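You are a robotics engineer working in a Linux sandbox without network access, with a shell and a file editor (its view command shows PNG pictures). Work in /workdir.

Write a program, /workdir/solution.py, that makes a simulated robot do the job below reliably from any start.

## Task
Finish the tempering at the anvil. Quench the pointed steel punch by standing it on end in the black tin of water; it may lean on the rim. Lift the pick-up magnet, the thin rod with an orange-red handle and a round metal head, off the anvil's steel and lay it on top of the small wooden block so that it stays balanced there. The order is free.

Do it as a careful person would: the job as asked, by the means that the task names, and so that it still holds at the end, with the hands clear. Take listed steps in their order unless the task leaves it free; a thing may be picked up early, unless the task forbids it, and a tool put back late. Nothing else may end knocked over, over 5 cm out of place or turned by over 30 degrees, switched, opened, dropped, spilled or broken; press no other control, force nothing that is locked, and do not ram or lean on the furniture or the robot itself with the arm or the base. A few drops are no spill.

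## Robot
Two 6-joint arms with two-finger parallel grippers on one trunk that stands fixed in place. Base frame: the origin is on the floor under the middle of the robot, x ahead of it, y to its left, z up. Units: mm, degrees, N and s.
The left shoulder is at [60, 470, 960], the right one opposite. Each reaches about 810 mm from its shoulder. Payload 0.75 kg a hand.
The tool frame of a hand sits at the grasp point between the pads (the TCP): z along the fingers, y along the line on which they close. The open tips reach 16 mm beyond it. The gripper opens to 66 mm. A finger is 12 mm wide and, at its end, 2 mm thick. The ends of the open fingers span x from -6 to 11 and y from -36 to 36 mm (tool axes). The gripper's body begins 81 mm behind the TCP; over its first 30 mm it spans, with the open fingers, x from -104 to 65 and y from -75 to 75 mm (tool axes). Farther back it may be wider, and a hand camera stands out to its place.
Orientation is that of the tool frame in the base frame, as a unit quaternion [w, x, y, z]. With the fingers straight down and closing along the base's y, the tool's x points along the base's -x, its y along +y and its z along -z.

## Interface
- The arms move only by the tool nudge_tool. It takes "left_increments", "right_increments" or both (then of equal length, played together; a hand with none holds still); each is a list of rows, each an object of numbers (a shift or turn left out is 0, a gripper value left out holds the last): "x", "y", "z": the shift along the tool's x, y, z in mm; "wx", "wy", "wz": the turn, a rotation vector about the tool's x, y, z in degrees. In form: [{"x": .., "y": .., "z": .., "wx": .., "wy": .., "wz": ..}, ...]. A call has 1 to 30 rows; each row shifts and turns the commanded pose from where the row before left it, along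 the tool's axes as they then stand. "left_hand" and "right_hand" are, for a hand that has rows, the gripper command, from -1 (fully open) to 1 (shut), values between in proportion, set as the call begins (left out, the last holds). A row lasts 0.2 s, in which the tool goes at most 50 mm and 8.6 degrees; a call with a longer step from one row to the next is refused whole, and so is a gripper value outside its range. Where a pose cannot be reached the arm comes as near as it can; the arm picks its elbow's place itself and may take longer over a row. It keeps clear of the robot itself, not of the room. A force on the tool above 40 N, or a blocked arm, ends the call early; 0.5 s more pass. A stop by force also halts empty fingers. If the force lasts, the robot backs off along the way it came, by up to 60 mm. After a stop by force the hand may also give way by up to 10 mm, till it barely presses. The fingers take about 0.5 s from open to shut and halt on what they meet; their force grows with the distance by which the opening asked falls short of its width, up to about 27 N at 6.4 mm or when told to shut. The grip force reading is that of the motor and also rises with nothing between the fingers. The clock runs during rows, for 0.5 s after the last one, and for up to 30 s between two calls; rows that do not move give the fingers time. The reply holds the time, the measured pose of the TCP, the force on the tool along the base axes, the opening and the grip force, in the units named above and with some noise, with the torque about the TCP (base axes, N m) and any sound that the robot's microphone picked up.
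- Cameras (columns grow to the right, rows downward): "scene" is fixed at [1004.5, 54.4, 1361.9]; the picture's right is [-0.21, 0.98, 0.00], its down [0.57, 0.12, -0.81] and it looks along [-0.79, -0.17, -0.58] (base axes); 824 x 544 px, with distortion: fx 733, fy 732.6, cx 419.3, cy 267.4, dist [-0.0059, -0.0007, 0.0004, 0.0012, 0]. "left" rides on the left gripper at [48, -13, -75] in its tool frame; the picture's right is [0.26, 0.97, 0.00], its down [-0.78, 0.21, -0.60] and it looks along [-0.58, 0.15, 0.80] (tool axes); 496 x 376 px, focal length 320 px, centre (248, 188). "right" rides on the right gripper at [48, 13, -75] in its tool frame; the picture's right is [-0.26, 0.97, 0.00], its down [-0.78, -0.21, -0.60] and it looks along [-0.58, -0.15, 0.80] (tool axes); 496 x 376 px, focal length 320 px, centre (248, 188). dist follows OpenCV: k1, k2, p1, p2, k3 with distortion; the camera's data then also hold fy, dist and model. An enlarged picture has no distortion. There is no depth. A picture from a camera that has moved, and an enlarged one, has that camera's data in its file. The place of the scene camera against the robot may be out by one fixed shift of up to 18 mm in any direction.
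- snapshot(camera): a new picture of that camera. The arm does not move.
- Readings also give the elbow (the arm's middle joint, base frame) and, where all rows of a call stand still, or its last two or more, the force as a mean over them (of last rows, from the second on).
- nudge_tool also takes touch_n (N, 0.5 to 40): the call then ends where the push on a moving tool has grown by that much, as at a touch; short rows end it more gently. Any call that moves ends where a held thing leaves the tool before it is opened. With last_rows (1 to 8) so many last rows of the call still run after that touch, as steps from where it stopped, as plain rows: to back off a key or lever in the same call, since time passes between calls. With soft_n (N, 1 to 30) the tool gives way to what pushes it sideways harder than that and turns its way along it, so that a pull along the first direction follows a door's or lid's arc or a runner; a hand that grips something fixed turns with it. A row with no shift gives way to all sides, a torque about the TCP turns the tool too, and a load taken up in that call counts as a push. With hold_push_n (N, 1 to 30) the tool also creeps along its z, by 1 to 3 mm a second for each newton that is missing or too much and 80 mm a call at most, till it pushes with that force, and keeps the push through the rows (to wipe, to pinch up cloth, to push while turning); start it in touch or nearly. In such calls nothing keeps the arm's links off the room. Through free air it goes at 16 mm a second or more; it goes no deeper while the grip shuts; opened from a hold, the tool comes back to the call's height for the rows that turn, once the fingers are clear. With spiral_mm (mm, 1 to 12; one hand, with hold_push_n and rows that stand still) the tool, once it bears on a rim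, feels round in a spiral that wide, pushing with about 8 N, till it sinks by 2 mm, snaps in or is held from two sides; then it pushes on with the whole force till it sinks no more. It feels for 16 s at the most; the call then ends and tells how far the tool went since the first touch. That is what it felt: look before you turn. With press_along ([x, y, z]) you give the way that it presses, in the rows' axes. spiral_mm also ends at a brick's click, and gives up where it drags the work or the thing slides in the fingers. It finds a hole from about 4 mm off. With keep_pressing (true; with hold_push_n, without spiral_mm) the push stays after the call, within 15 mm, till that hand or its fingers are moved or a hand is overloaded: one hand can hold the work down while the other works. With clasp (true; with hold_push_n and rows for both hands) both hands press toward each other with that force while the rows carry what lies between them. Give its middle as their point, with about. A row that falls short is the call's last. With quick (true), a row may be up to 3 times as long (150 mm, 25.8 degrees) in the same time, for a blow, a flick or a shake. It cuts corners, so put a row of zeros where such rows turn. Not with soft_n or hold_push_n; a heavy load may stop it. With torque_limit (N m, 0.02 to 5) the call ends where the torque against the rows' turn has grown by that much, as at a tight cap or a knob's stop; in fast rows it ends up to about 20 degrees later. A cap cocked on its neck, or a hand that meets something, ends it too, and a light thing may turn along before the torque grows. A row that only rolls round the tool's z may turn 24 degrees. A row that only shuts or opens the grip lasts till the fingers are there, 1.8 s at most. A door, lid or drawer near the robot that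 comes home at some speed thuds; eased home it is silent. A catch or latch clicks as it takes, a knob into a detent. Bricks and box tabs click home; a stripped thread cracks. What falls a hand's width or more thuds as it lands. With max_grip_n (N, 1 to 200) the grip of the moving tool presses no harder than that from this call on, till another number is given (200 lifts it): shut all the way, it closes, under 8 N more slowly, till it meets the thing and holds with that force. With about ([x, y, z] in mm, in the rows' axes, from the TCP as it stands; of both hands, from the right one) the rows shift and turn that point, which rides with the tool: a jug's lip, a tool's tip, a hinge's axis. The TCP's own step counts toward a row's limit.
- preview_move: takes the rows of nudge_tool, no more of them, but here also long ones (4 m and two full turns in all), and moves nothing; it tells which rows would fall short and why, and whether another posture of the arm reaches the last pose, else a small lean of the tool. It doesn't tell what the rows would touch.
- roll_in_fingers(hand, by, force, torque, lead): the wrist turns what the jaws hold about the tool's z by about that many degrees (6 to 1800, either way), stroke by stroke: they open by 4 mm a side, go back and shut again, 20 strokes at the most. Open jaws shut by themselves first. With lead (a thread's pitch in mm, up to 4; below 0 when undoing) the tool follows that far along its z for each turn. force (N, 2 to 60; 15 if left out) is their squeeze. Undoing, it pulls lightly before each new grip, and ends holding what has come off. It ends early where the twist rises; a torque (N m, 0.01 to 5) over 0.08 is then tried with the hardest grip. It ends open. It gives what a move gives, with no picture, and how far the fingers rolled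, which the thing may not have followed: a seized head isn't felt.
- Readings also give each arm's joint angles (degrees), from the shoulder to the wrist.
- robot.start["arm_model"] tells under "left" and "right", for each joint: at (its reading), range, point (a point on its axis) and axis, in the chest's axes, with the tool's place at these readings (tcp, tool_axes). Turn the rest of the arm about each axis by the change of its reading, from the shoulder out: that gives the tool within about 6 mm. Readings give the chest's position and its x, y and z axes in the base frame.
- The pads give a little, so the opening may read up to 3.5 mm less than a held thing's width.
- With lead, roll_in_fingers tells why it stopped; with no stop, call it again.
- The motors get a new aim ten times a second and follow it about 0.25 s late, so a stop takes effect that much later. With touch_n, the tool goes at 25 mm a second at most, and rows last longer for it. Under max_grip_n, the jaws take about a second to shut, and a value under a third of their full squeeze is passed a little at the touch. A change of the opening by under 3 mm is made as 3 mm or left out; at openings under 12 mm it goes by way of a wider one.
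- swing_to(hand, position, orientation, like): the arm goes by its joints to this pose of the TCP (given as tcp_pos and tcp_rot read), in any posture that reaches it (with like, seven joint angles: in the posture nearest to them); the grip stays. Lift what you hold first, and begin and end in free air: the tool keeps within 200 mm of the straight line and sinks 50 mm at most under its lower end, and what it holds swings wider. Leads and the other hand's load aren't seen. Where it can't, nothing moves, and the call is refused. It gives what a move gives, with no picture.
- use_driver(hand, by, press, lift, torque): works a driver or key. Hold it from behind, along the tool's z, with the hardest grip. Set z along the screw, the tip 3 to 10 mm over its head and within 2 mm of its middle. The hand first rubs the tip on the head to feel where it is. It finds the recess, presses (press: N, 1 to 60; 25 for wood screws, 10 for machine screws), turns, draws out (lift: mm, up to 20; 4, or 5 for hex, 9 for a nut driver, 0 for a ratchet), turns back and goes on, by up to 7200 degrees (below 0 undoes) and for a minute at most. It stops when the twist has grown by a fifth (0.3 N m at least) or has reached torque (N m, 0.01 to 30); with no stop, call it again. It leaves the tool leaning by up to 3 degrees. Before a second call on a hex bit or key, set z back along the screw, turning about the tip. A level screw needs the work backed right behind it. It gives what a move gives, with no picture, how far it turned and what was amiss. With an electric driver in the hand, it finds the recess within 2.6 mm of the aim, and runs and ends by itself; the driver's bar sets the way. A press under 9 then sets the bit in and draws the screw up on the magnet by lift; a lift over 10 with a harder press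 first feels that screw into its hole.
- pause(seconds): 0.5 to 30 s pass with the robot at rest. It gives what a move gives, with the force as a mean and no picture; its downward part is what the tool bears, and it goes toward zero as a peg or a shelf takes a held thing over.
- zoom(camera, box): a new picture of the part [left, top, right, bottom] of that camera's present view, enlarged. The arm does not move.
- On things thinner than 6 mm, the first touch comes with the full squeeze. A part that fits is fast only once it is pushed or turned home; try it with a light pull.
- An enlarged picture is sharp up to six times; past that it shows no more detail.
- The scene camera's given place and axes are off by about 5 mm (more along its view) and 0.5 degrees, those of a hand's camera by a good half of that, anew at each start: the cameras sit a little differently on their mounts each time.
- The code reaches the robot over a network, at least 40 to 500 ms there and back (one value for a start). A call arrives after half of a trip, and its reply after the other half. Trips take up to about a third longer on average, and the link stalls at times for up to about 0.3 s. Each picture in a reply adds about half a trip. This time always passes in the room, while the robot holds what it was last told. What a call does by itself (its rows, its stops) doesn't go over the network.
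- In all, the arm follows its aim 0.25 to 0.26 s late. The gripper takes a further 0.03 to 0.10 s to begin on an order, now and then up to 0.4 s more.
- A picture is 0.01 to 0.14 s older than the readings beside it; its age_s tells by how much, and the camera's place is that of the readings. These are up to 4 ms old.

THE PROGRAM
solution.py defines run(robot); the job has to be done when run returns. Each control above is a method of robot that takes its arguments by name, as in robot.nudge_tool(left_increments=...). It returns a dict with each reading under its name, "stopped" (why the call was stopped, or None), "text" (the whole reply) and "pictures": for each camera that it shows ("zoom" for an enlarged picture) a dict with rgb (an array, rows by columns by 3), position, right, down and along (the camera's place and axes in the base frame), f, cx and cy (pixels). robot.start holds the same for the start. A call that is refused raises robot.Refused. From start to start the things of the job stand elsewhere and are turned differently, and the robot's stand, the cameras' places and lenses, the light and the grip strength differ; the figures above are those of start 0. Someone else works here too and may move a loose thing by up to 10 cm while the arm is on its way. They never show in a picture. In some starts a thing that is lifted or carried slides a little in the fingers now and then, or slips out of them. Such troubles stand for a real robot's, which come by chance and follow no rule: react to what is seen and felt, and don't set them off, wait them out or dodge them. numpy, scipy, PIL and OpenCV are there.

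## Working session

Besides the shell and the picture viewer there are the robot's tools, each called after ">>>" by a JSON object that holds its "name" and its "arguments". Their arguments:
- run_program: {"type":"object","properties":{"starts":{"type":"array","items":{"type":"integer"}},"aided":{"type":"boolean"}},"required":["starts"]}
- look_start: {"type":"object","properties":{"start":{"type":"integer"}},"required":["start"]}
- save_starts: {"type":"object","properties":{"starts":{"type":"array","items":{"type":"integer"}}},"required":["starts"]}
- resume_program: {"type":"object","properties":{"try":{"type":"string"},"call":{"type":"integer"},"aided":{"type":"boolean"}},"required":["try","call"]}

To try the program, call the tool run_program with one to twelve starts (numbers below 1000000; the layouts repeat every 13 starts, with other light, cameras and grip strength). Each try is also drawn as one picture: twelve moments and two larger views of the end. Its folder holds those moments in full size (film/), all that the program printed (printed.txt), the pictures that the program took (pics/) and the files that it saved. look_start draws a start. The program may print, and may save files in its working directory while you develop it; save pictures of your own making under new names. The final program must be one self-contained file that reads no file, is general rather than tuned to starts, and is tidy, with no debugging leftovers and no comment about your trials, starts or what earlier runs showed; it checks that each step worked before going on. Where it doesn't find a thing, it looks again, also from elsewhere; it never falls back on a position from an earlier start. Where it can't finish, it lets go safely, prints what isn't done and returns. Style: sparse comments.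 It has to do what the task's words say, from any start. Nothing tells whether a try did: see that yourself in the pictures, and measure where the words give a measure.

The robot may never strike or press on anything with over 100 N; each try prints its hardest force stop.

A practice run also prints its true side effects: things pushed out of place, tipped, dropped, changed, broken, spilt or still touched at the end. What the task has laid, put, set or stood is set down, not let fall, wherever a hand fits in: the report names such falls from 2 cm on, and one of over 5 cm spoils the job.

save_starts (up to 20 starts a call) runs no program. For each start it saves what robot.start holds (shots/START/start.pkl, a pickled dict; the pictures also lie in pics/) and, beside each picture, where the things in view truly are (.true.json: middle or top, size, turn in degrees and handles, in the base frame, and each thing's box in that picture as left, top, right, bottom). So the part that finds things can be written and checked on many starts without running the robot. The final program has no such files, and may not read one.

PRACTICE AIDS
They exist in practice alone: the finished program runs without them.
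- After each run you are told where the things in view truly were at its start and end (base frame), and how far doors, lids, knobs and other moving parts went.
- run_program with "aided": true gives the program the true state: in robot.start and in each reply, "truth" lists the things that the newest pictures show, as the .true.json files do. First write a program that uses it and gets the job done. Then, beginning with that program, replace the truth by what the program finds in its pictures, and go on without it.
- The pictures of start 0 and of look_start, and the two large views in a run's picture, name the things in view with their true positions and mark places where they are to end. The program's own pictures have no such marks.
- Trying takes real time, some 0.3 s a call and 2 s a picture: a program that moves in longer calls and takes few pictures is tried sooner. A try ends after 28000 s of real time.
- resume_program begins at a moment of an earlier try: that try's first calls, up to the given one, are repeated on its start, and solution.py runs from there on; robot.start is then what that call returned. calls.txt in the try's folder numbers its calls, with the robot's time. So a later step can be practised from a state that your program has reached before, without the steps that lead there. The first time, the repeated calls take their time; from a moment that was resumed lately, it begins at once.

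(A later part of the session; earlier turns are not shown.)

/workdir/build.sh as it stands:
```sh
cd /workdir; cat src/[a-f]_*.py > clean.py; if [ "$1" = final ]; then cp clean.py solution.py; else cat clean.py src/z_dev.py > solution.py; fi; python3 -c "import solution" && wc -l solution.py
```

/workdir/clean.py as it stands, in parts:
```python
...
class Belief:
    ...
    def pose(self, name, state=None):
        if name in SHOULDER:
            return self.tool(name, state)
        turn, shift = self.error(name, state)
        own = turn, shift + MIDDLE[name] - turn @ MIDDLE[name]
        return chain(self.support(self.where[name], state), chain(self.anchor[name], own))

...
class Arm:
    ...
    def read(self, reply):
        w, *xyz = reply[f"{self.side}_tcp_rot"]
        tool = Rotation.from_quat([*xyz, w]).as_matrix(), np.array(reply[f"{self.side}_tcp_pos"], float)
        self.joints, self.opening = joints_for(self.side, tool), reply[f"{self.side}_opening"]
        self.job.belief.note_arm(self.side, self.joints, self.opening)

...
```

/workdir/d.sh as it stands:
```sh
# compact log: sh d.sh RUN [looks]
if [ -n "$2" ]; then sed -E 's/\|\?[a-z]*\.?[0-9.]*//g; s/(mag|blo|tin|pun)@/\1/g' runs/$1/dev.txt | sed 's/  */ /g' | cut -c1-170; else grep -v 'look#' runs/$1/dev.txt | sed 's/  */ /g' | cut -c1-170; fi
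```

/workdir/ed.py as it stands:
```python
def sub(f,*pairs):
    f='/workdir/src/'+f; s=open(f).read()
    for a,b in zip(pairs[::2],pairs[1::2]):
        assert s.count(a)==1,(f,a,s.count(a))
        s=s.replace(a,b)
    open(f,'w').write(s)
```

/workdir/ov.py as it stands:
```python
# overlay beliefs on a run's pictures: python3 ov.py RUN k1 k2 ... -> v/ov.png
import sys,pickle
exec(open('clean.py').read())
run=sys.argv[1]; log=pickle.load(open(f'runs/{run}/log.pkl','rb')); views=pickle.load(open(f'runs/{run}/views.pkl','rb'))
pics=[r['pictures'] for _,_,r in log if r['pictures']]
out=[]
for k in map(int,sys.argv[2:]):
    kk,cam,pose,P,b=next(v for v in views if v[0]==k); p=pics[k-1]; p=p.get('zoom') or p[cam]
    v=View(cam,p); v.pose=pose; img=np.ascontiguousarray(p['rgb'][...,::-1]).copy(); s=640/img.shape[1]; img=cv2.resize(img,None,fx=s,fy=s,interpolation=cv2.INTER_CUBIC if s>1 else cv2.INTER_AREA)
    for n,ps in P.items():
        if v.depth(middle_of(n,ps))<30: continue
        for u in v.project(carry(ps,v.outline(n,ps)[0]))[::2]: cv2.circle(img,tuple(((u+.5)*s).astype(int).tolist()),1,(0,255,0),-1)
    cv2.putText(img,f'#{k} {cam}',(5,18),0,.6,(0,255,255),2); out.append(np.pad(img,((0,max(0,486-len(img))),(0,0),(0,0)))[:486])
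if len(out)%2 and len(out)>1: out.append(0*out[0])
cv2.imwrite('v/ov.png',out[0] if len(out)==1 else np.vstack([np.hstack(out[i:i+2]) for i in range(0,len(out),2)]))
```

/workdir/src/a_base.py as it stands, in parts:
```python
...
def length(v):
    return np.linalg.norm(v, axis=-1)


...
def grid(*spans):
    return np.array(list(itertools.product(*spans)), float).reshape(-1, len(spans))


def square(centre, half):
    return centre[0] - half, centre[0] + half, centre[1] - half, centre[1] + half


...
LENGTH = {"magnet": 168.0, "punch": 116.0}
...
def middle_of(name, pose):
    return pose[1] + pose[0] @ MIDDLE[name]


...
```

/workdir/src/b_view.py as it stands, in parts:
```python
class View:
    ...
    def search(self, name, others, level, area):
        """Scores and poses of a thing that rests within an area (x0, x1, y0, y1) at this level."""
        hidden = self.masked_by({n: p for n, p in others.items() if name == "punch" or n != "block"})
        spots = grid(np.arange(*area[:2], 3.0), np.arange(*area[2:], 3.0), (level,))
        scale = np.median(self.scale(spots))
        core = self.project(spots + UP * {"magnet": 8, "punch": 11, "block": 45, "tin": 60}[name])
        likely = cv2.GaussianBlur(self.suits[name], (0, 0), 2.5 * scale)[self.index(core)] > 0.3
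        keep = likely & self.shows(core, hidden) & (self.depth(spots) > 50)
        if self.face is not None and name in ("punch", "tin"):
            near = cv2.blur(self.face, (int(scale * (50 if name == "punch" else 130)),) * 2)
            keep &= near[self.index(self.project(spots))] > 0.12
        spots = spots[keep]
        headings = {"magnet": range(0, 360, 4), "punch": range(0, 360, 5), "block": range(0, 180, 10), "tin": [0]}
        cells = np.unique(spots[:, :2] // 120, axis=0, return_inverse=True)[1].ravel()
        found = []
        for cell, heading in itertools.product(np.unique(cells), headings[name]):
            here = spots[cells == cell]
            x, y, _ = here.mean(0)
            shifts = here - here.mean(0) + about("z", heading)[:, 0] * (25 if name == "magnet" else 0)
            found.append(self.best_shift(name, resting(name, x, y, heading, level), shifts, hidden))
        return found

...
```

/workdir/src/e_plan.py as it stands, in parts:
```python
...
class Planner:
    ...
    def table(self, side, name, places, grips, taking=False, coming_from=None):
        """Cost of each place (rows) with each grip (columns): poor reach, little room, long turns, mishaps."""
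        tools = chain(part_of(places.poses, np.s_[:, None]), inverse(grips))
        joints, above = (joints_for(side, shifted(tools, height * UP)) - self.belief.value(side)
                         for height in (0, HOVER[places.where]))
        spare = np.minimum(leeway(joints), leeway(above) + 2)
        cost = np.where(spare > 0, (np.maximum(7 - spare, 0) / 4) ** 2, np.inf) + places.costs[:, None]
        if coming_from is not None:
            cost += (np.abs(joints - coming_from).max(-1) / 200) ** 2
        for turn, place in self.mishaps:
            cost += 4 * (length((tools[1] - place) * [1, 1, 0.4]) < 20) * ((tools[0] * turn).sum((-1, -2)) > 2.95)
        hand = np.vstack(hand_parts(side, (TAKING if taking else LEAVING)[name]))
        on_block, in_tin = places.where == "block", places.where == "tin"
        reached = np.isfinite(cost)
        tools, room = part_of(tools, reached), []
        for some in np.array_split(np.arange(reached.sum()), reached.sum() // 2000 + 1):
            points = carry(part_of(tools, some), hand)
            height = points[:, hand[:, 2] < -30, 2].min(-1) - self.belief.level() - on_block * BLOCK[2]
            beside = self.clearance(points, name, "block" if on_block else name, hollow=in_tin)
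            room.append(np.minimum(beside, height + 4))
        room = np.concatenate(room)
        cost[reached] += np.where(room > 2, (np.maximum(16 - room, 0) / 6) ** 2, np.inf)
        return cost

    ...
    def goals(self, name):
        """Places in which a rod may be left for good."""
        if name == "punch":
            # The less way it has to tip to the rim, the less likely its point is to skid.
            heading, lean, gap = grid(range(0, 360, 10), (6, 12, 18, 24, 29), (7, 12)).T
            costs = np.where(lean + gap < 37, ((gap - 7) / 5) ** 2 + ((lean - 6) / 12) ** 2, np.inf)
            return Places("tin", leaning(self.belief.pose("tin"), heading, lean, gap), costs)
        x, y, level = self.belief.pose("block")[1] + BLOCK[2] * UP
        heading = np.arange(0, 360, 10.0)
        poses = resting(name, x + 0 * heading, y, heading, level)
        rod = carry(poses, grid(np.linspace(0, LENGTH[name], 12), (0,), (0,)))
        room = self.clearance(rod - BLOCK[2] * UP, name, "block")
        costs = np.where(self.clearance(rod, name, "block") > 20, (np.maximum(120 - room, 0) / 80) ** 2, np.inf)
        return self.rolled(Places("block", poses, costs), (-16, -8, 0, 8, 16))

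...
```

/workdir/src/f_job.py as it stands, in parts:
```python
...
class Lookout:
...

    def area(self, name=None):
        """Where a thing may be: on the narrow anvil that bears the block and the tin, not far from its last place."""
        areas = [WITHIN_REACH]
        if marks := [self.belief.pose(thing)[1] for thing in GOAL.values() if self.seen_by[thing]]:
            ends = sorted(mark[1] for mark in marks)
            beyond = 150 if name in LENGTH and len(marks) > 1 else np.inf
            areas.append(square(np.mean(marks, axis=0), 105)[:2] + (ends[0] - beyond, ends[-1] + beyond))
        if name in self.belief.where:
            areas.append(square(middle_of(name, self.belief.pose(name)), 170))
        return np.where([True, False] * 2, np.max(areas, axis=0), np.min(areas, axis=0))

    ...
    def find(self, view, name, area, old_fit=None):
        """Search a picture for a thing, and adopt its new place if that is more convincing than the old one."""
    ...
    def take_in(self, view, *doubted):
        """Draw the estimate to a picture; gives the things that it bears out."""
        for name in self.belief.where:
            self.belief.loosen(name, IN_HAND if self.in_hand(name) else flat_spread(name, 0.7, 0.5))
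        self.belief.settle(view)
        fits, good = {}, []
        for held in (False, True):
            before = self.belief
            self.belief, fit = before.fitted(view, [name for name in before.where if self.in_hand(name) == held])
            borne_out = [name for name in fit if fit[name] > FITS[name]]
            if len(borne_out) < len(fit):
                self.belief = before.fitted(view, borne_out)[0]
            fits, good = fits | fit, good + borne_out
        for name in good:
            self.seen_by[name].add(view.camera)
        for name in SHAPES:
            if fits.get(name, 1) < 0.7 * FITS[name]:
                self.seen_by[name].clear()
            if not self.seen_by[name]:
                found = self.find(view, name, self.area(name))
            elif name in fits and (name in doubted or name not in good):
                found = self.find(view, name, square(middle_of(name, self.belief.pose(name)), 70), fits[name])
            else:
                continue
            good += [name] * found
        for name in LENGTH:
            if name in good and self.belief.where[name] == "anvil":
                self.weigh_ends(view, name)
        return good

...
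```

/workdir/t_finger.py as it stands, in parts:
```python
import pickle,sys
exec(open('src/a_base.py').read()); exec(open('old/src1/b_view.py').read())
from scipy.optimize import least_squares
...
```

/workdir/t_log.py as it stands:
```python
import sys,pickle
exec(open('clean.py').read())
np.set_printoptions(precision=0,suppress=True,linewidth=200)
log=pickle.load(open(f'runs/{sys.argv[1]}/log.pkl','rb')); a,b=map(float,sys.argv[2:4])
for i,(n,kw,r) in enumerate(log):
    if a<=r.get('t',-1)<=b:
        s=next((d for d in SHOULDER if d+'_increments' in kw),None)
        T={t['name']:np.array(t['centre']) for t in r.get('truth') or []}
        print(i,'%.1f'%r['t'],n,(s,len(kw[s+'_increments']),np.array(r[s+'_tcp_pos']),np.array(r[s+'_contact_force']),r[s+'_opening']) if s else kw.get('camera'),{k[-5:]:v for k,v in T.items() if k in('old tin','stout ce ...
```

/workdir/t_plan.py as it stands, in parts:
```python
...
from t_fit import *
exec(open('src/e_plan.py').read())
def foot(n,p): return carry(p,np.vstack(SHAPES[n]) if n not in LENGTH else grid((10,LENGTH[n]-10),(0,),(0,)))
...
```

```bash
cd /workdir && sh d.sh 019_start128 | tail -12; echo; sh d.sh 019_start145 looks | grep -B7 -A2 'TROUBLE' | cut -c1-150; echo; sh d.sh 019_start150 | grep -B3 -A3 TROUBLE
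```

```text
 120 place punch N O N E
 137 sink 4 False at [ 1.2 -1.5 3.9] rot 0.7 Fmax 21
 146 sink -8 True at [3.6 3.8 0. ] rot 1.0 Fmax 19
 152 grip punch right s=20 a=24 r=-0 flip=True lee 21
 175 sink 32 False at [-1.6 -0.1 31.5] rot 0.4 Fmax 16
 179 sink 20 False at [ 0.6 1.3 20.9] rot 0.4 Fmax 10
 183 sink 2.5 False at [1.7 1.3 1.5] rot 0.2 Fmax 15
 185 shut 21.1
 190 place punch tin [510. 65. 785.] h=-160 lean 12
 212 sink 18 False at [ 1. -1.1 18.4] rot 0.2 Fmax 21
 218 sink -8 True at [ 2.1 0.8 -1.5] rot 0.9 Fmax 11
 236 calls 124 cpu 70

 59 look#12 right blo.88|mag.67|mag.62|mag.62|mag.45|mag.41 => bloa[7,-9,0] magr[8,-11,-1] tina[12,-9,0] puna[140,-91,0] lead 1.27 0.23
 59 look#13 scene pun.54| => bloa[7,-9,0] magr[8,-11,-1] tina[12,-9,0] puna[140,-91,0] lead 1.27 0.23
 67 look#14 right blo.91 mag.75 pun.28|blo.90 mag.74| => bloa[6,-9,0] magb[8,-11,0] tina[11,-10,0] puna[139,-93,0] lead 1.27 0.23
 67 look#15 scene blo.62 mag.62| => bloa[6,-9,0] magb[8,-11,0] tina[11,-10,0] puna[139,-93,0] lead 1.27 0.23
 74 look#16 scene blo.89 mag.76 pun.51| => bloa[6,-9,0] magb[8,-11,0] tina[11,-10,0] puna[138,-93,0] lead 1.27 0.34
 74 grip punch right s=53 a=24 r=-5 flip=False lee 7
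 87 look#17 right tin.46 pun.12|tin.46| => bloa[6,-9,0] magb[7,-11,0] tina[12,-9,1] puna[138,-93,0] lead 1.27 0.34
 87 TROUBLE the punch isn't under the hand
 93 look#18 scene blo.77 mag.70 tin.63| => bloa[6,-9,0] magb[8,-11,0] tina[11,-10,1] puna[9,-9,0] lead 1.27 0.26
 93 grip punch right s=52 a=-6 r=0 flip=True lee 8
--
 269 sink 2.5 False at [-0.4 -0.6 0.8] rot 0.2 Fmax 26
 271 shut 21.6
 275 look#46 left |pun.91|pun.92|pun.56|pun.27|pun.45 => bloa[4,-6,3] magb[5,-8,1] tina[6,-6,2] punl[2,-5,2] lead 1.27 1.48
 279 look#47 left |pun.95|pun.94|pun.56|pun.26|pun.46 => bloa[4,-6,3] magb[5,-8,1] tina[6,-6,2] punl[2,-5,2] lead 1.27 1.48
 279 place punch tin [475. 136. 784.] h=-130 lean 18
 290 look#48 left tin.61|pun.60|pun.53|pun.59|pun.45|pun.24 => bloa[4,-6,3] magb[5,-8,1] tina[4,-5,2] punl[1,-6,1] lead 1.27 1.48
 290 look#49 scene tin.60|pun.71|pun.34|pun.65|pun.25|pun.17 => bloa[4,-6,3] magb[5,-7,0] tina[5,-6,1] punl[3,-6,2] lead 1.27 1.48
 290 TROUBLE the punch has moved
 290 place punch tin [476. 139. 784.] h=-130 lean 12
 296 look#50 left tin.57|pun.74|pun.73|pun.55|pun.44|pun.24 => bloa[4,-6,3] magb[5,-7,0] tina[5,-6,1] punl[3,-6,1] lead 1.27 1.48

 202 sink 2.5 False at [-0.4 -0.5 0. ] rot 0.3 Fmax 17
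 205 shut 21.2
 207 STOPPED stopped in row 6 (left hand): the held thing left the tool; the commanded pose is now the measured one [array([59., 59.])]
 207 TROUBLE the left arm was stopped
 216 grip punch left s=54 a=18 r=-15 flip=False lee 7
 243 sink 32 False at [-1.4 0.4 29.4] rot 0.6 Fmax 27
 249 sink 20 False at [-0.3 0.7 23.7] rot 0.5 Fmax 6
```

```bash
cd /workdir && sh d.sh 019_start128 looks | sed -n '31,42p' | cut -c1-170; python3 t_log.py 019_start128 103 153 | sed -E "s/'d tin.*//" | cut -c1-150; python3 t_log.py 019_start150 203 212 | sed -E "s/'d tin.*//" | cut -c1-150;  python3 ov.py 019_start145 1 16
```

```text
 100 sink 2.5 False at [1.3 1.6 1. ] rot 0.5 Fmax 12
 102 shut 21.4
 105 look#20 right |pun.79|pun.58|pun.71|pun.42|pun.64 => bloa[1,1,0] magb[0,-1,0] tina[1,1,1] punr[0,0,4] lead 1.26 0.97
 107 look#21 right |pun.81|pun.60|pun.86|pun.43|pun.63 => bloa[1,1,0] magb[0,-1,0] tina[1,1,1] punr[0,2,-1] lead 1.26 0.97
 107 place punch tin [506. 69. 786.] h=-140 lean 6
 120 look#22 right |pun.79|pun.53|pun.76|pun.55|pun.38 => bloa[1,1,0] magb[0,-1,0] tina[1,1,1] punr[-2,0,0] lead 1.26 0.97
 120 look#23 scene tin.60|pun.69|pun.71|pun.42|pun.30|pun.29 => bloa[1,1,0] magb[0,-2,0] tina[1,0,1] punr[0,1,0] lead 1.26 0.97
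 120 TROUBLE the right arm can't reach that far
 120 place punch N O N E
 137 sink 4 False at [ 1.2 -1.5 3.9] rot 0.7 Fmax 21
 146 sink -8 True at [3.6 3.8 0. ] rot 1.0 Fmax 19
 152 look#24 right pun.63| => bloa[1,2,0] magb[-1,-1,0] tina[0,0,1] puna[0,2,0] lead 1.26 0.97
58 104.7 nudge_tool ('right', 9, array([ 443., -107.,  764.]), array([ 13.,  10., -13.]), 21.4) {'punch': array([446., -71., 755.]), 
60 107.3 nudge_tool ('right', 6, array([ 442., -109.,  788.]), array([  8.,   7., -12.]), 21.4) {'punch': array([445., -73., 779.]), 
62 116.9 nudge_tool ('right', 30, array([500.,  43., 971.]), array([-6., -8., -8.]), 21.4) {'punch': array([494.,  43., 931.]), 
63 119.8 nudge_tool ('right', 11, array([504.,  73., 924.]), array([4., 4., 4.]), 21.4) {'punch': array([507.,  67., 882.]), 
66 131.5 nudge_tool ('right', 30, array([479., -37., 887.]), array([11., 12., -2.]), 21.4) {'punch': array([464., -12., 865.]), 
67 135.1 nudge_tool ('right', 15, array([445., -96., 800.]), array([3., 2., 2.]), 21.4) {'punch': array([448., -60., 787.]), 
68 136.6 nudge_tool ('right', 4, array([445., -96., 783.]), array([2., 1., 4.]), 21.4) {'punch': array([449., -60., 769.]), 
69 139.4 nudge_tool ('right', 11, array([ 442., -105.,  741.]), array([-4., -4.,  5.]), 21.4) {'punch': array([445., -69., 734.]), 
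70 140.6 nudge_tool ('right', 3, array([ 442., -106.,  736.]), array([-9., -8.,  7.]), 21.4) {'punch': array([445., -70., 732.]), 
71 141.9 nudge_tool ('right', 3, array([ 442., -104.,  735.]), array([-8., -6.,  6.]), 21.4) {'punch': array([446., -69., 732.]), 
72 143.1 nudge_tool ('right', 3, array([ 443., -104.,  734.]), array([-13.,  -9.,   8.]), 21.4) {'punch': array([446., -69., 731.]), 
73 144.3 nudge_tool ('right', 3, array([ 445., -103.,  734.]), array([-10.,  -9.,  10.]), 21.4) {'punch': array([448., -67., 731.]), 
74 145.6 nudge_tool ('right', 3, array([ 446., -101.,  734.]), array([-10.,  -8.,  14.]), 21.4) {'punch': array([450., -66., 731.]), 
75 147.0 nudge_tool ('right', 4, array([ 446., -100.,  734.]), array([ 3.,  2., -4.]), 21.4) {'punch': array([450., -65., 731.]), 
76 149.1 nudge_tool ('right', 6, array([ 446., -100.,  734.]), array([ 0.,  2., -4.]), 33.5) {'punch': array([450., -65., 731.]), 
77 152.5 nudge_tool ('right', 14, array([450., -98., 812.]), array([ 3.,  3., -8.]), 33.5) {'punch': array([450., -65., 731.]), 
91 203.7 nudge_tool ('left', 3, array([494.,  75., 743.]), array([ 1., -5., -2.]), 40.3) {'punch': array([516.,  97., 731.]), 
92 205.0 nudge_tool ('left', 2, array([494.,  75., 743.]), array([ 2., -4.,  0.]), 21.2) {'punch': array([518.,  96., 731.]), 
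93 207.0 nudge_tool ('left', 15, array([495.,  74., 758.]), array([-10.,  13.,   4.]), 0.0) {'punch': array([532.,  98., 731.]), 
94 210.3 nudge_tool ('left', 13, array([495.,  74., 795.]), array([ 10., -13.,  -0.]), 0.0) {'punch': array([532.,  98., 731.]), 
```

View /workdir/v/ov.png

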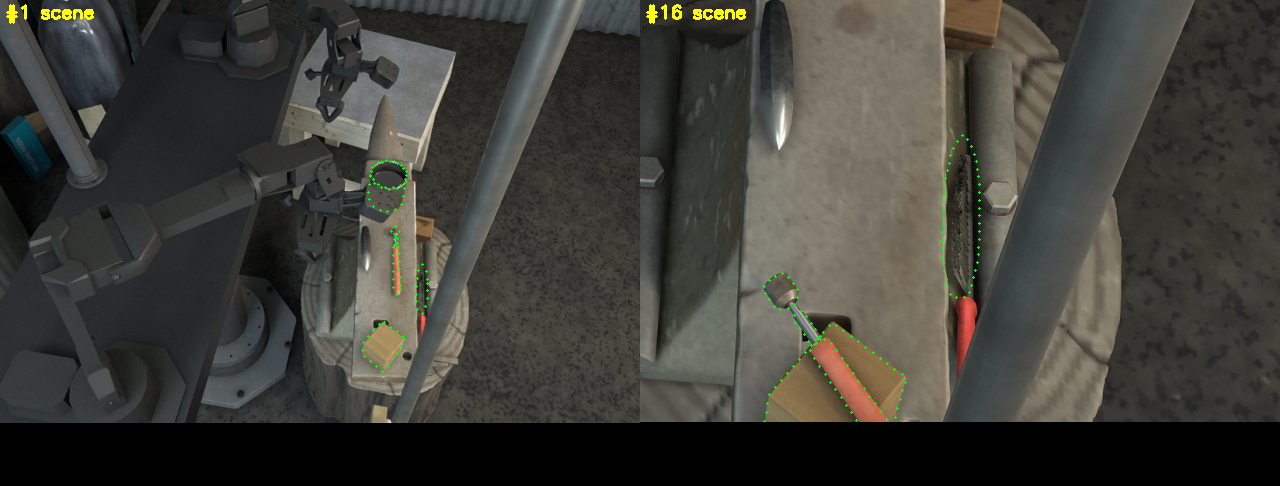

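```bash
cd /workdir && cat > t_grips.py <<'E'
import glob,re,collections,sys
rows=[]
for d in sorted(sum([glob.glob(f'runs/{p}*') for p in sys.argv[1:]],[])):
    try: L=open(d+'/dev.txt').read().split('\n')
    except: continue
    cur=None
    for l in L:
        m=re.search(r'grip (\w+) (\w+) s=(-?\d+) a=(-?\d+) r=(-?\d+) flip=(\w+)',l)
        if m: cur=dict(d=d[5:],n=m[1],s=int(m[3]),a=int(m[4]),r=int(m[5]),shut=None,slip=False)
        if cur and ' shut ' in l and cur['shut'] is None: cur['shut']=l.split()[-1]; rows.append(cur); cur['t']=float(l.split()[0])
        if cur and cur['shut'] and ('left the tool' in l or 'slipped' in l or 'lost' in l) and not cur['slip']: cur['slip']=True; cur['dt']=float(l.split()[0])-cur['t']
C=collections.Counter(); S=collections.Counter()
for r in rows:
    k=(r['n'],'end' if r['n']=='punch' and r['s']<36 else 'mid',abs(r['r'])); C[k]+=1; S[k]+=r['slip']
    if r['slip']: print(r)
for k in sorted(C): print(k,S[k],'/',C[k])
E
python3 t_grips.py 01
```

```text
{'d': '015_start113', 'n': 'punch', 's': 24, 'a': 30, 'r': 15, 'shut': '21.4', 'slip': True, 't': 108.0, 'dt': 3.0}
{'d': '016_start124', 'n': 'punch', 's': 20, 'a': 24, 'r': -15, 'shut': '21.2', 'slip': True, 't': 172.0, 'dt': 2.0}
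{'d': '017_start125', 'n': 'punch', 's': 25, 'a': 42, 'r': 10, 'shut': '22.2', 'slip': True, 't': 178.0, 'dt': 34.0}
{'d': '018_start128', 'n': 'punch', 's': 20, 'a': 24, 'r': 0, 'shut': '21.4', 'slip': True, 't': 103.0, 'dt': 32.0}
{'d': '019_start150', 'n': 'punch', 's': 19, 'a': 30, 'r': -15, 'shut': '21.2', 'slip': True, 't': 205.0, 'dt': 2.0}
('magnet', 'mid', 0) 0 / 20
('magnet', 'mid', 5) 0 / 19
('magnet', 'mid', 10) 0 / 31
('magnet', 'mid', 15) 0 / 10
('punch', 'end', 0) 1 / 57
('punch', 'end', 5) 0 / 10
('punch', 'end', 10) 1 / 3
('punch', 'end', 15) 3 / 10
('punch', 'mid', 0) 0 / 33
('punch', 'mid', 5) 0 / 34
('punch', 'mid', 10) 0 / 12
('punch', 'mid', 15) 0 / 6
('punch', 'mid', 20) 0 / 3
```

```bash
cd /workdir && python3 - <<'E'
from ed import sub
sub('e_plan.py', """        for turn, place in self.mishaps:
""", """        if taking and name == "punch":
            # With one fingertip higher than the other, the grip is too shallow to bear the punch by its end.
            cost += (tools[0][..., 2, 1] * length(middle_of(name, grips)) / 4) ** 2
        for turn, place in self.mishaps:
""")
sub('e_plan.py', """            # The less way it has to tip to the rim, the less likely its point is to skid.
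            heading, lean, gap = grid(range(0, 360, 10), (6, 12, 18, 24, 29), (7, 12)).T
            costs = np.where(lean + gap < 37, ((gap - 7) / 5) ** 2 + ((lean - 6) / 12) ** 2, np.inf)
""", """            # The steeper it stands and the less way it has to tip to the rim, the less likely its point is to skid.
            heading, lean, gap = grid(range(0, 360, 10), (6, 10, 14, 19, 24, 29), (3, 8, 13)).T
            costs = np.minimum(((lean + 0.65 * gap - 8) / 9) ** 2, 2.2) + ((gap - 3) / 12) ** 2
            costs[lean + gap > 36] = np.inf
""")
sub('f_job.py', """    def area(self, name=None):""", """    def area(self, name=None, reach=170):""")
sub('f_job.py', """            areas.append(square(middle_of(name, self.belief.pose(name)), 170))""", """            areas.append(square(middle_of(name, self.belief.pose(name)), reach))""")
sub('f_job.py', """                found = self.find(view, name, square(middle_of(name, self.belief.pose(name)), 70), fits[name])
""", """                lone = name in LENGTH and name in good and self.seen_by[name] == {"scene"}
                found = self.find(view, name, self.area(name, np.inf if lone else 70), fits[name])
""")
E
sh build.sh; cat t_plan.py | head -40
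```

```text
1533 solution.py
import sys,time,pickle
from t_fit import *
exec(open('src/e_plan.py').read())
def foot(n,p): return carry(p,np.vstack(SHAPES[n]) if n not in LENGTH else grid((10,LENGTH[n]-10),(0,),(0,)))
def describe(name,b,side,tool,pose):
    g=chain(inverse(pose),tool); z=g[0][:,2]
    return f"{side[0].upper()} s={g[1][0]:.0f} a={np.degrees(np.arcsin(z[0])):.0f} r={np.degrees(np.arctan2(z[1],-z[2])):.0f} q={joints_for(side,tool)[[1,2,4]].round().astype(int)} room={Planner.clearance(P,carry(tool,np.vstack(hand_parts(side,LEAVING[name]))),name):.0f}"
PARK={'left':np.array([-10,-15,100,0,90,0.]),'right':np.array([10,-15,100,0,90,0.])}
for i in map(int,sys.argv[1:]):
    TP=true_poses(truth(i)); b=Belief()
    for s in SHOULDER: b.note_arm(s,PARK[s],66)
    for n in TP: b.put(n,TP[n],'anvil',[0]*6)
    P=Planner(b,[foot(n,p) for n,p in TP.items()],[]); t=time.time()
    for name in ('magnet','punch'):
        for leg in range(3):
            line=''
            try:
                side,tool=P.choose_grip(name); line=f'{i} {name} pick '+describe(name,b,side,tool,b.pose(name))
                pose=b.pose(name); g=chain(inverse(pose),tool); r=np.degrees(np.arctan2(g[0][1,2],-g[0][2,2]))
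                b.note_arm(side,joints_for(side,tool),20); b.put(name,(pose[0]@about('x',r),pose[1]),side,[0]*6)
                where,place=P.choose_place(name); goal=chain(place,chain(inverse(b.pose(name)),tool))
                flat=place if where=='tin' else (about('z',bearing(place[0][:,0])),place[1])
                line+=f' -> {where} {middle_of(name,place).round()} lean={np.degrees(np.arccos(-place[0][2,0])):.0f} '+describe(name,b,side,goal,flat)
                J=P.route(side,shifted(goal,UP*(105 if where=="tin" else 25)),22); line+=f' dq={np.ptp(J,axis=0).max():.0f} q4={J[:,2].min():.0f} top={tool_at(side,J)[1][:,2].max():.0f}'
                b.put(name,flat,where,[0]*6); b.note_arm(side,PARK[side],66); print(line)
                if where!='anvil': break
            except (Trouble,ValueError) as e: print(i,name,'TROUBLE',e,line); break
    print(f'   {time.time()-t:.1f}s')
```

```bash
cd /workdir && python3 - <<'E'
from ed import sub
sub('b_view.py', """        scale = np.median(self.scale(spots))
        core""", """        if not len(spots):
            return []
        scale = np.median(self.scale(spots))
        core""")
E
sh build.sh; (python3 t_plan.py 0 1 2 3 4 5 6 > v/p1.txt & python3 t_plan.py 7 8 9 10 11 12 > v/p2.txt; wait); cat v/p1.txt v/p2.txt | grep -v magnet | sed -E 's/ room=-?[0-9]+//g; s/ dq.*//; s/  +/ /g'
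```

```text
1535 solution.py
0 punch pick R s=56 a=6 r=-5 q=[60 54 58] -> anvil [492. -49. 731.] lean=90 R s=56 a=6 r=8 q=[62 50 59]
0 punch pick L s=19 a=30 r=-0 q=[60 60 35] -> tin [470. 118. 785.] lean=6 L s=19 a=30 r=0 q=[60 55 88]
 23.2s
1 punch pick R s=55 a=12 r=-0 q=[59 56 56] -> anvil [470. -54. 731.] lean=90 R s=55 a=12 r=-0 q=[61 53 61]
1 punch pick L s=19 a=30 r=0 q=[63 53 46] -> tin [431. 110. 785.] lean=6 L s=19 a=30 r=0 q=[59 57 92]
 25.6s
2 punch pick R s=57 a=-6 r=-0 q=[61 53 63] -> anvil [480. -96. 731.] lean=90 R s=57 a=-6 r=0 q=[60 54 67]
2 punch pick L s=25 a=42 r=-0 q=[62 61 17] -> tin [453. 123. 785.] lean=6 L s=25 a=42 r=0 q=[51 66 78]
 27.0s
3 punch pick R s=56 a=6 r=-5 q=[60 55 58] -> anvil [526. -52. 731.] lean=90 R s=56 a=6 r=16 q=[62 52 49]
3 punch pick L s=25 a=42 r=-0 q=[63 59 24] -> tin [547. 84. 785.] lean=6 L s=25 a=42 r=0 q=[43 83 16]
 17.8s
4 punch pick R s=55 a=12 r=-5 q=[62 50 59] -> anvil [520. -29. 731.] lean=90 R s=55 a=12 r=16 q=[63 51 47]
4 punch pick L s=25 a=42 r=0 q=[63 59 35] -> tin [501. 141. 785.] lean=6 L s=25 a=42 r=0 q=[54 61 76]
 21.6s
5 punch pick R s=53 a=24 r=0 q=[62 53 49] -> anvil [482. 5. 731.] lean=90 R s=53 a=24 r=8 q=[62 54 45]
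5 punch pick L s=19 a=30 r=0 q=[59 61 48] -> tin [468. 169. 785.] lean=6 L s=19 a=30 r=0 q=[61 52 98]
 22.7s
6 punch pick R s=53 a=24 r=0 q=[62 53 49] -> anvil [478. 22. 731.] lean=90 R s=53 a=24 r=8 q=[62 53 42]
6 punch pick L s=19 a=30 r=-0 q=[63 54 59] -> tin [467. 150. 785.] lean=6 L s=19 a=30 r=0 q=[56 62 88]
 24.6s
7 punch pick L s=24 a=-12 r=-5 q=[64 47 56] -> anvil [508. 79. 731.] lean=90 L s=24 a=-12 r=-8 q=[63 49 66]
7 punch pick L s=19 a=30 r=0 q=[64 52 65] -> tin [492. 195. 785.] lean=6 L s=19 a=30 r=0 q=[58 57 93]
 23.1s
8 punch pick L s=63 a=6 r=-10 q=[63 48 68] -> anvil [460. 23. 731.] lean=90 L s=63 a=6 r=-8 q=[62 50 58]
8 punch pick L s=19 a=30 r=0 q=[54 72 44] -> tin [441. 159. 785.] lean=6 L s=19 a=30 r=0 q=[ 62 50 103]
 23.6s
9 punch pick R s=54 a=-18 r=0 q=[62 52 55] -> anvil [532. -55. 731.] lean=90 R s=54 a=-18 r=16 q=[62 53 49]
9 punch pick L s=23 a=36 r=-0 q=[64 54 29] -> tin [544. 141. 785.] lean=6 L s=23 a=36 r=-0 q=[58 55 74]
 18.9s
10 punch pick R s=53 a=24 r=0 q=[62 53 49] -> anvil [496. -3. 731.] lean=90 R s=53 a=24 r=8 q=[62 53 45]
10 punch pick L s=19 a=30 r=0 q=[63 55 51] -> tin [472. 176. 785.] lean=6 L s=19 a=30 r=0 q=[61 51 99]
 24.0s
11 punch pick R s=20 a=24 r=0 q=[46 87 37] -> tin [512. 65. 785.] lean=6 R s=20 a=24 r=0 q=[60 58 34]
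 12.4s
12 punch pick R s=53 a=30 r=0 q=[60 59 43] -> anvil [484. 28. 731.] lean=90 R s=53 a=30 r=8 q=[62 56 35]
12 punch pick L s=19 a=30 r=-0 q=[62 55 58] -> tin [439. 170. 785.] lean=6 L s=19 a=30 r=0 q=[ 60 54 102]
 24.4s
```

>>> {"name": "run_program", "arguments": {"starts": [151,152,153,154,155,156,157,158,159,160,161,163], "aided": true}}

```text
start 151: the program ran to its end; ended at 229 s after 116 calls; force stops 0; side effects: none; picture: runs/020_start151/film.png
truly, at the start (base frame, mm): stout centre punch middle [445.0, 30.0, 731.0], turned 90.0 degrees; old tin middle [452.0, 165.0, 764.0], turned 67.0 degrees; pick-up magnet middle [498.0, 39.0, 728.0], turned 6.0 degrees; timber block middle [462.0, -82.0, 750.0], turned -73.0 degrees; magnet handle middle [505.0, -17.0, 728.0], slid to 85.0 (shut 0.0, open 85.0); magnet inner tube middle [502.0, 11.0, 728.0], slid to 74.0 (shut 0.0, open 74.0)
truly, at the end (base frame, mm): stout centre punch middle [436.0, 151.0, 780.0], turned 26.0 degrees; old tin middle [452.0, 165.0, 764.0], turned 67.0 degrees; pick-up magnet middle [445.0, -71.0, 788.0], turned 60.0 degrees; timber block middle [467.0, -80.0, 750.0], turned -72.0 degrees; gas forge cord middle [615.0, -481.0, 820.0]
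truly, parts that move: magnet handle slides from 0 (shut) to 85 (open) mm: 85 at the start, 85 to 85 on the way, 85 at the end; magnet inner tube slides from 0 (shut) to 74 (open) mm: 74 at the start, 74 to 74 on the way, 74 at the end
The magnet is in its place.
The punch is in its place.

start 152: the program ran to its end; ended at 265 s after 118 calls; force stops 0; side effects: none; picture: runs/020_start152/film.png
truly, at the start (base frame, mm): stout centre punch middle [499.0, -49.0, 731.0], turned -94.0 degrees; old tin middle [534.0, 133.0, 764.0], turned -129.0 degrees; pick-up magnet middle [548.0, -11.0, 728.0], turned 6.0 degrees; timber block middle [528.0, -246.0, 750.0], turned 173.0 degrees; magnet inner tube middle [552.0, -39.0, 728.0], slid to 74.0 (shut 0.0, open 74.0); magnet handle middle [555.0, -67.0, 728.0], slid to 85.0 (shut 0.0, open 85.0); gas forge plug middle [562.0, -505.0, 930.0], turned 90.0 degrees
truly, at the end (base frame, mm): stout centre punch middle [527.0, 111.0, 781.0], turned 77.0 degrees; old tin middle [534.0, 132.0, 764.0], turned -129.0 degrees; pick-up magnet middle [548.0, -230.0, 788.0], turned -52.0 degrees; timber block middle [528.0, -246.0, 750.0], turned 173.0 degrees; gas forge plug middle [562.0, -505.0, 930.0], turned 90.0 degrees; magnet handle middle [503.0, -265.0, 788.0], slid to 85.0 (shut 0.0, open 85.0); magnet inner tube middle [525.0, -247.0, 788.0], slid to 74.0 (shut 0.0, open 74.0); gas forge cord middle [665.0, -531.0, 820.0]
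truly, parts that move: magnet inner tube slides from 0 (shut) to 74 (open) mm: 74 at the start, 74 to 74 on the way, 74 at the end; magnet handle slides from 0 (shut) to 85 (open) mm: 85 at the start, 85 to 85 on the way, 85 at the end
The magnet is in its place.
The punch is in its place.

start 153: the program ran to its end; ended at 307 s after 126 calls; force stops 0; side effects: none; picture: runs/020_start153/film.png
truly, at the start (base frame, mm): stout centre punch middle [445.0, 30.0, 731.0], turned 90.0 degrees; old tin middle [482.0, 184.0, 764.0], turned 134.0 degrees; pick-up magnet middle [498.0, 40.0, 728.0], turned 6.0 degrees; timber block middle [534.0, -172.0, 750.0], turned -13.0 degrees; magnet handle middle [505.0, -17.0, 728.0], slid to 85.0 (shut 0.0, open 85.0)
truly, at the end (base frame, mm): stout centre punch middle [484.0, 178.0, 769.0], turned 16.0 degrees; old tin middle [481.0, 182.0, 764.0], turned 135.0 degrees; pick-up magnet middle [542.0, -148.0, 788.0], turned -10.0 degrees; timber block middle [534.0, -172.0, 750.0], turned -13.0 degrees; gas forge cord middle [615.0, -480.0, 820.0]; magnet handle middle [532.0, -205.0, 788.0], slid to 85.0 (shut 0.0, open 85.0); magnet inner tube middle [537.0, -177.0, 788.0], slid to 74.0 (shut 0.0, open 74.0)
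truly, parts that move: magnet handle slides from 0 (shut) to 85 (open) mm: 85 at the start, 85 to 85 on the way, 85 at the end; magnet inner tube slides from 0 (shut) to 74 (open) mm: 74 at the start, 74 to 74 on the way, 74 at the end
The magnet is in its place.
The punch is in its place.

start 154: the program ran to its end; ended at 241 s after 116 calls; force stops 0; side effects: none; picture: runs/020_start154/film.png
truly, at the start (base frame, mm): stout centre punch middle [445.0, -70.0, 731.0], turned 90.0 degrees; old tin middle [495.0, 59.0, 764.0], turned -98.0 degrees; pick-up magnet middle [498.0, -61.0, 728.0], turned 6.0 degrees; timber block middle [492.0, -300.0, 750.0], turned 50.0 degrees; magnet handle middle [505.0, -117.0, 728.0], slid to 85.0 (shut 0.0, open 85.0)
truly, at the end (base frame, mm): stout centre punch middle [506.0, 38.0, 781.0], turned 114.0 degrees; old tin middle [495.0, 59.0, 764.0], turned -98.0 degrees; pick-up magnet middle [503.0, -277.0, 788.0], turned -20.0 degrees; timber block middle [492.0, -300.0, 750.0], turned 50.0 degrees; gas forge plug middle [512.0, -555.0, 930.0], turned 90.0 degrees; magnet handle middle [483.0, -331.0, 788.0], slid to 85.0 (shut 0.0, open 85.0)
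truly, parts that move: magnet handle slides from 0 (shut) to 85 (open) mm: 85 at the start, 85 to 85 on the way, 85 at the end; magnet inner tube slides from 0 (shut) to 74 (open) mm: 74 at the start, 74 to 74 on the way, 74 at the end
The magnet is in its place.
The punch is in its place.

start 155: the program ran to its end; ended at 269 s after 120 calls; force stops 0; side effects: none; picture: runs/020_start155/film.png
truly, at the start (base frame, mm): stout centre punch middle [445.0, 30.0, 731.0], turned 90.0 degrees; old tin middle [450.0, 176.0, 764.0], turned 35.0 degrees; pick-up magnet middle [498.0, 40.0, 728.0], turned 6.0 degrees; timber block middle [533.0, -125.0, 750.0], turned 164.0 degrees; magnet handle middle [505.0, -17.0, 728.0], slid to 85.0 (shut 0.0, open 85.0); gas forge plug middle [512.0, -455.0, 930.0], turned 90.0 degrees
truly, at the end (base frame, mm): stout centre punch middle [426.0, 162.0, 780.0], turned 36.0 degrees; old tin middle [444.0, 172.0, 764.0], turned 35.0 degrees; pick-up magnet middle [550.0, -104.0, 788.0], turned -29.0 degrees; timber block middle [533.0, -125.0, 750.0], turned 164.0 degrees; gas forge plug middle [512.0, -455.0, 930.0], turned 90.0 degrees; gas forge cord middle [615.0, -480.0, 820.0]; magnet handle middle [522.0, -154.0, 788.0], slid to 85.0 (shut 0.0, open 85.0)
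truly, parts that move: magnet handle slides from 0 (shut) to 85 (open) mm: 85 at the start, 85 to 85 on the way, 85 at the end; magnet inner tube slides from 0 (shut) to 74 (open) mm: 74 at the start, 74 to 74 on the way, 74 at the end
The magnet is in its place.
The punch is in its place.

start 156: the program ran to its end; ended at 303 s after 129 calls; force stops 0; side effects: none; picture: runs/020_start156/film.png
truly, at the start (base frame, mm): stout centre punch middle [445.0, -20.0, 731.0], turned 90.0 degrees; old tin middle [478.0, 128.0, 764.0], turned -156.0 degrees; pick-up magnet middle [498.0, -10.0, 728.0], turned 6.0 degrees; timber block middle [514.0, -268.0, 750.0], turned 133.0 degrees; magnet inner tube middle [502.0, -39.0, 728.0], slid to 74.0 (shut 0.0, open 74.0); magnet handle middle [505.0, -67.0, 728.0], slid to 85.0 (shut 0.0, open 85.0); gas forge plug middle [512.0, -505.0, 930.0], turned 90.0 degrees
truly, at the end (base frame, mm): stout centre punch middle [471.0, 108.0, 780.0], turned 73.0 degrees; old tin middle [478.0, 127.0, 764.0], turned -156.0 degrees; pick-up magnet middle [513.0, -242.0, 788.0], turned 10.0 degrees; timber block middle [514.0, -268.0, 750.0], turned 133.0 degrees; gas forge plug middle [512.0, -505.0, 930.0], turned 90.0 degrees; magnet handle middle [523.0, -298.0, 788.0], slid to 85.0 (shut 0.0, open 85.0); gas forge cord middle [615.0, -530.0, 820.0]
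truly, parts that move: magnet inner tube slides from 0 (shut) to 74 (open) mm: 74 at the start, 74 to 74 on the way, 74 at the end; magnet handle slides from 0 (shut) to 85 (open) mm: 85 at the start, 85 to 85 on the way, 85 at the end
the punch has moved
The magnet is in its place.
The punch is in its place.

start 157: the program ran to its end; ended at 277 s after 115 calls; force stops 0; side effects: none; picture: runs/020_start157/film.png
truly, at the start (base frame, mm): stout centre punch middle [445.0, -20.0, 731.0], turned 90.0 degrees; old tin middle [441.0, 118.0, 764.0], turned -84.0 degrees; pick-up magnet middle [498.0, -10.0, 728.0], turned 6.0 degrees; timber block middle [505.0, -264.0, 750.0], turned 171.0 degrees; magnet handle middle [505.0, -67.0, 728.0], slid to 85.0 (shut 0.0, open 85.0)
truly, at the end (base frame, mm): stout centre punch middle [426.0, 103.0, 780.0], turned 28.0 degrees; old tin middle [440.0, 117.0, 764.0], turned -84.0 degrees; pick-up magnet middle [504.0, -241.0, 788.0], turned 9.0 degrees; timber block middle [505.0, -264.0, 750.0], turned 171.0 degrees; magnet handle middle [513.0, -297.0, 788.0], slid to 85.0 (shut 0.0, open 85.0); magnet inner tube middle [509.0, -269.0, 788.0], slid to 74.0 (shut 0.0, open 74.0); gas forge cord middle [615.0, -530.0, 820.0]
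truly, parts that move: magnet handle slides from 0 (shut) to 85 (open) mm: 85 at the start, 85 to 85 on the way, 85 at the end; magnet inner tube slides from 0 (shut) to 74 (open) mm: 74 at the start, 74 to 74 on the way, 74 at the end
The magnet is in its place.
The punch is in its place.

start 158: the program ran to its end; ended at 281 s after 128 calls; force stops 0; side effects: none; picture: runs/020_start158/film.png
truly, at the start (base frame, mm): stout centre punch middle [432.0, -26.0, 731.0], turned -81.0 degrees; old tin middle [461.0, 133.0, 764.0], turned -47.0 degrees; pick-up magnet middle [498.0, -11.0, 728.0], turned 6.0 degrees; timber block middle [494.0, -261.0, 750.0], turned -31.0 degrees; gas forge plug middle [512.0, -505.0, 930.0], turned 90.0 degrees; magnet handle middle [505.0, -67.0, 728.0], slid to 85.0 (shut 0.0, open 85.0)
truly, at the end (base frame, mm): stout centre punch middle [467.0, 127.0, 770.0], turned -83.0 degrees; old tin middle [462.0, 128.0, 764.0], turned -46.0 degrees; pick-up magnet middle [499.0, -238.0, 788.0], turned 1.0 degrees; timber block middle [494.0, -261.0, 750.0], turned -31.0 degrees; gas forge plug middle [512.0, -505.0, 930.0], turned 90.0 degrees; magnet handle middle [500.0, -295.0, 788.0], slid to 85.0 (shut 0.0, open 85.0); gas forge cord middle [615.0, -531.0, 820.0]
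truly, parts that move: magnet handle slides from 0 (shut) to 85 (open) mm: 85 at the start, 85 to 85 on the way, 85 at the end; magnet inner tube slides from 0 (shut) to 74 (open) mm: 74 at the start, 74 to 74 on the way, 74 at the end
The magnet is in its place.
The punch is in its place.

start 159: the program ran to its end; ended at 281 s after 120 calls; force stops 0; side effects: none; picture: runs/020_start159/film.png
truly, at the start (base frame, mm): stout centre punch middle [495.0, -70.0, 731.0], turned 90.0 degrees; old tin middle [539.0, 94.0, 764.0], turned -160.0 degrees; pick-up magnet middle [548.0, -61.0, 728.0], turned 6.0 degrees; timber block middle [506.0, -184.0, 750.0], turned 63.0 degrees; magnet handle middle [555.0, -117.0, 728.0], slid to 85.0 (shut 0.0, open 85.0)
truly, at the end (base frame, mm): stout centre punch middle [534.0, 72.0, 781.0], turned 66.0 degrees; old tin middle [539.0, 94.0, 764.0], turned -160.0 degrees; pick-up magnet middle [528.0, -167.0, 788.0], turned -51.0 degrees; timber block middle [506.0, -184.0, 750.0], turned 63.0 degrees; gas forge plug middle [562.0, -555.0, 930.0], turned 90.0 degrees; magnet handle middle [484.0, -203.0, 788.0], slid to 85.0 (shut 0.0, open 85.0); magnet inner tube middle [506.0, -185.0, 788.0], slid to 74.0 (shut 0.0, open 74.0); gas forge cord middle [665.0, -581.0, 820.0]
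truly, parts that move: magnet handle slides from 0 (shut) to 85 (open) mm: 85 at the start, 85 to 85 on the way, 85 at the end; magnet inner tube slides from 0 (shut) to 74 (open) mm: 74 at the start, 74 to 74 on the way, 74 at the end
The magnet is in its place.
The punch is in its place.

start 160: the program ran to its end; ended at 209 s after 96 calls; force stops 0; side effects: none; picture: runs/020_start160/film.png
truly, at the start (base frame, mm): stout centre punch middle [492.0, -43.0, 731.0], turned 106.0 degrees; old tin middle [507.0, 152.0, 764.0], turned -170.0 degrees; pick-up magnet middle [548.0, -11.0, 728.0], turned 6.0 degrees; timber block middle [532.0, -168.0, 750.0], turned 110.0 degrees; magnet handle middle [555.0, -67.0, 728.0], slid to 85.0 (shut 0.0, open 85.0); gas forge plug middle [562.0, -505.0, 930.0], turned 90.0 degrees
truly, at the end (base frame, mm): stout centre punch middle [521.0, 167.0, 781.0], turned 50.0 degrees; old tin middle [507.0, 152.0, 764.0], turned -170.0 degrees; pick-up magnet middle [555.0, -156.0, 788.0], turned -59.0 degrees; timber block middle [532.0, -168.0, 750.0], turned 110.0 degrees; gas forge plug middle [562.0, -505.0, 930.0], turned 90.0 degrees; magnet handle middle [506.0, -185.0, 788.0], slid to 85.0 (shut 0.0, open 85.0); gas forge cord middle [665.0, -531.0, 820.0]; magnet inner tube middle [530.0, -171.0, 788.0], slid to 74.0 (shut 0.0, open 74.0)
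truly, parts that move: magnet handle slides from 0 (shut) to 85 (open) mm: 85 at the start, 85 to 85 on the way, 85 at the end; magnet inner tube slides from 0 (shut) to 74 (open) mm: 74 at the start, 74 to 74 on the way, 74 at the end
The magnet is in its place.
The punch is in its place.

start 161: the program ran to its end; ended at 264 s after 128 calls; force stops 0; side effects: none; picture: runs/020_start161/film.png
truly, at the start (base frame, mm): stout centre punch middle [445.0, 30.0, 731.0], turned 90.0 degrees; old tin middle [478.0, 177.0, 764.0], turned -66.0 degrees; pick-up magnet middle [498.0, 39.0, 728.0], turned 6.0 degrees; timber block middle [482.0, -110.0, 750.0], turned -131.0 degrees; magnet handle middle [505.0, -17.0, 728.0], slid to 85.0 (shut 0.0, open 85.0)
truly, at the end (base frame, mm): stout centre punch middle [477.0, 167.0, 769.0], turned -3.0 degrees; old tin middle [476.0, 170.0, 764.0], turned -67.0 degrees; pick-up magnet middle [495.0, -89.0, 788.0], turned -31.0 degrees; timber block middle [482.0, -110.0, 750.0], turned -131.0 degrees; gas forge cord middle [615.0, -481.0, 820.0]; magnet handle middle [466.0, -138.0, 788.0], slid to 85.0 (shut 0.0, open 85.0)
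truly, parts that move: magnet handle slides from 0 (shut) to 85 (open) mm: 85 at the start, 85 to 85 on the way, 85 at the end; magnet inner tube slides from 0 (shut) to 74 (open) mm: 74 at the start, 74 to 74 on the way, 74 at the end
the magnet has moved
The magnet is in its place.
The punch is in its place.

start 163: the program ran to its end; ended at 267 s after 115 calls; force stops 0; side effects: none; picture: runs/020_start163/film.png
truly, at the start (base frame, mm): stout centre punch middle [495.0, 69.0, 731.0], turned 101.0 degrees; old tin middle [500.0, 205.0, 764.0], turned 169.0 degrees; pick-up magnet middle [548.0, 39.0, 728.0], turned 6.0 degrees; timber block middle [513.0, -110.0, 750.0], turned 146.0 degrees; magnet handle middle [555.0, -17.0, 728.0], slid to 85.0 (shut 0.0, open 85.0); magnet inner tube middle [552.0, 11.0, 728.0], slid to 74.0 (shut 0.0, open 74.0); gas forge plug middle [562.0, -455.0, 930.0], turned 90.0 degrees
truly, at the end (base frame, mm): stout centre punch middle [487.0, 188.0, 780.0], turned 55.0 degrees; old tin middle [499.0, 204.0, 764.0], turned 170.0 degrees; pick-up magnet middle [497.0, -100.0, 788.0], turned 51.0 degrees; timber block middle [514.0, -110.0, 750.0], turned 146.0 degrees; gas forge plug middle [562.0, -455.0, 930.0], turned 90.0 degrees; gas forge cord middle [665.0, -481.0, 820.0]
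truly, parts that move: magnet handle slides from 0 (shut) to 85 (open) mm: 85 at the start, 85 to 85 on the way, 85 at the end; magnet inner tube slides from 0 (shut) to 74 (open) mm: 74 at the start, 74 to 74 on the way, 74 at the end
The magnet is in its place.
The punch is in its place.
```

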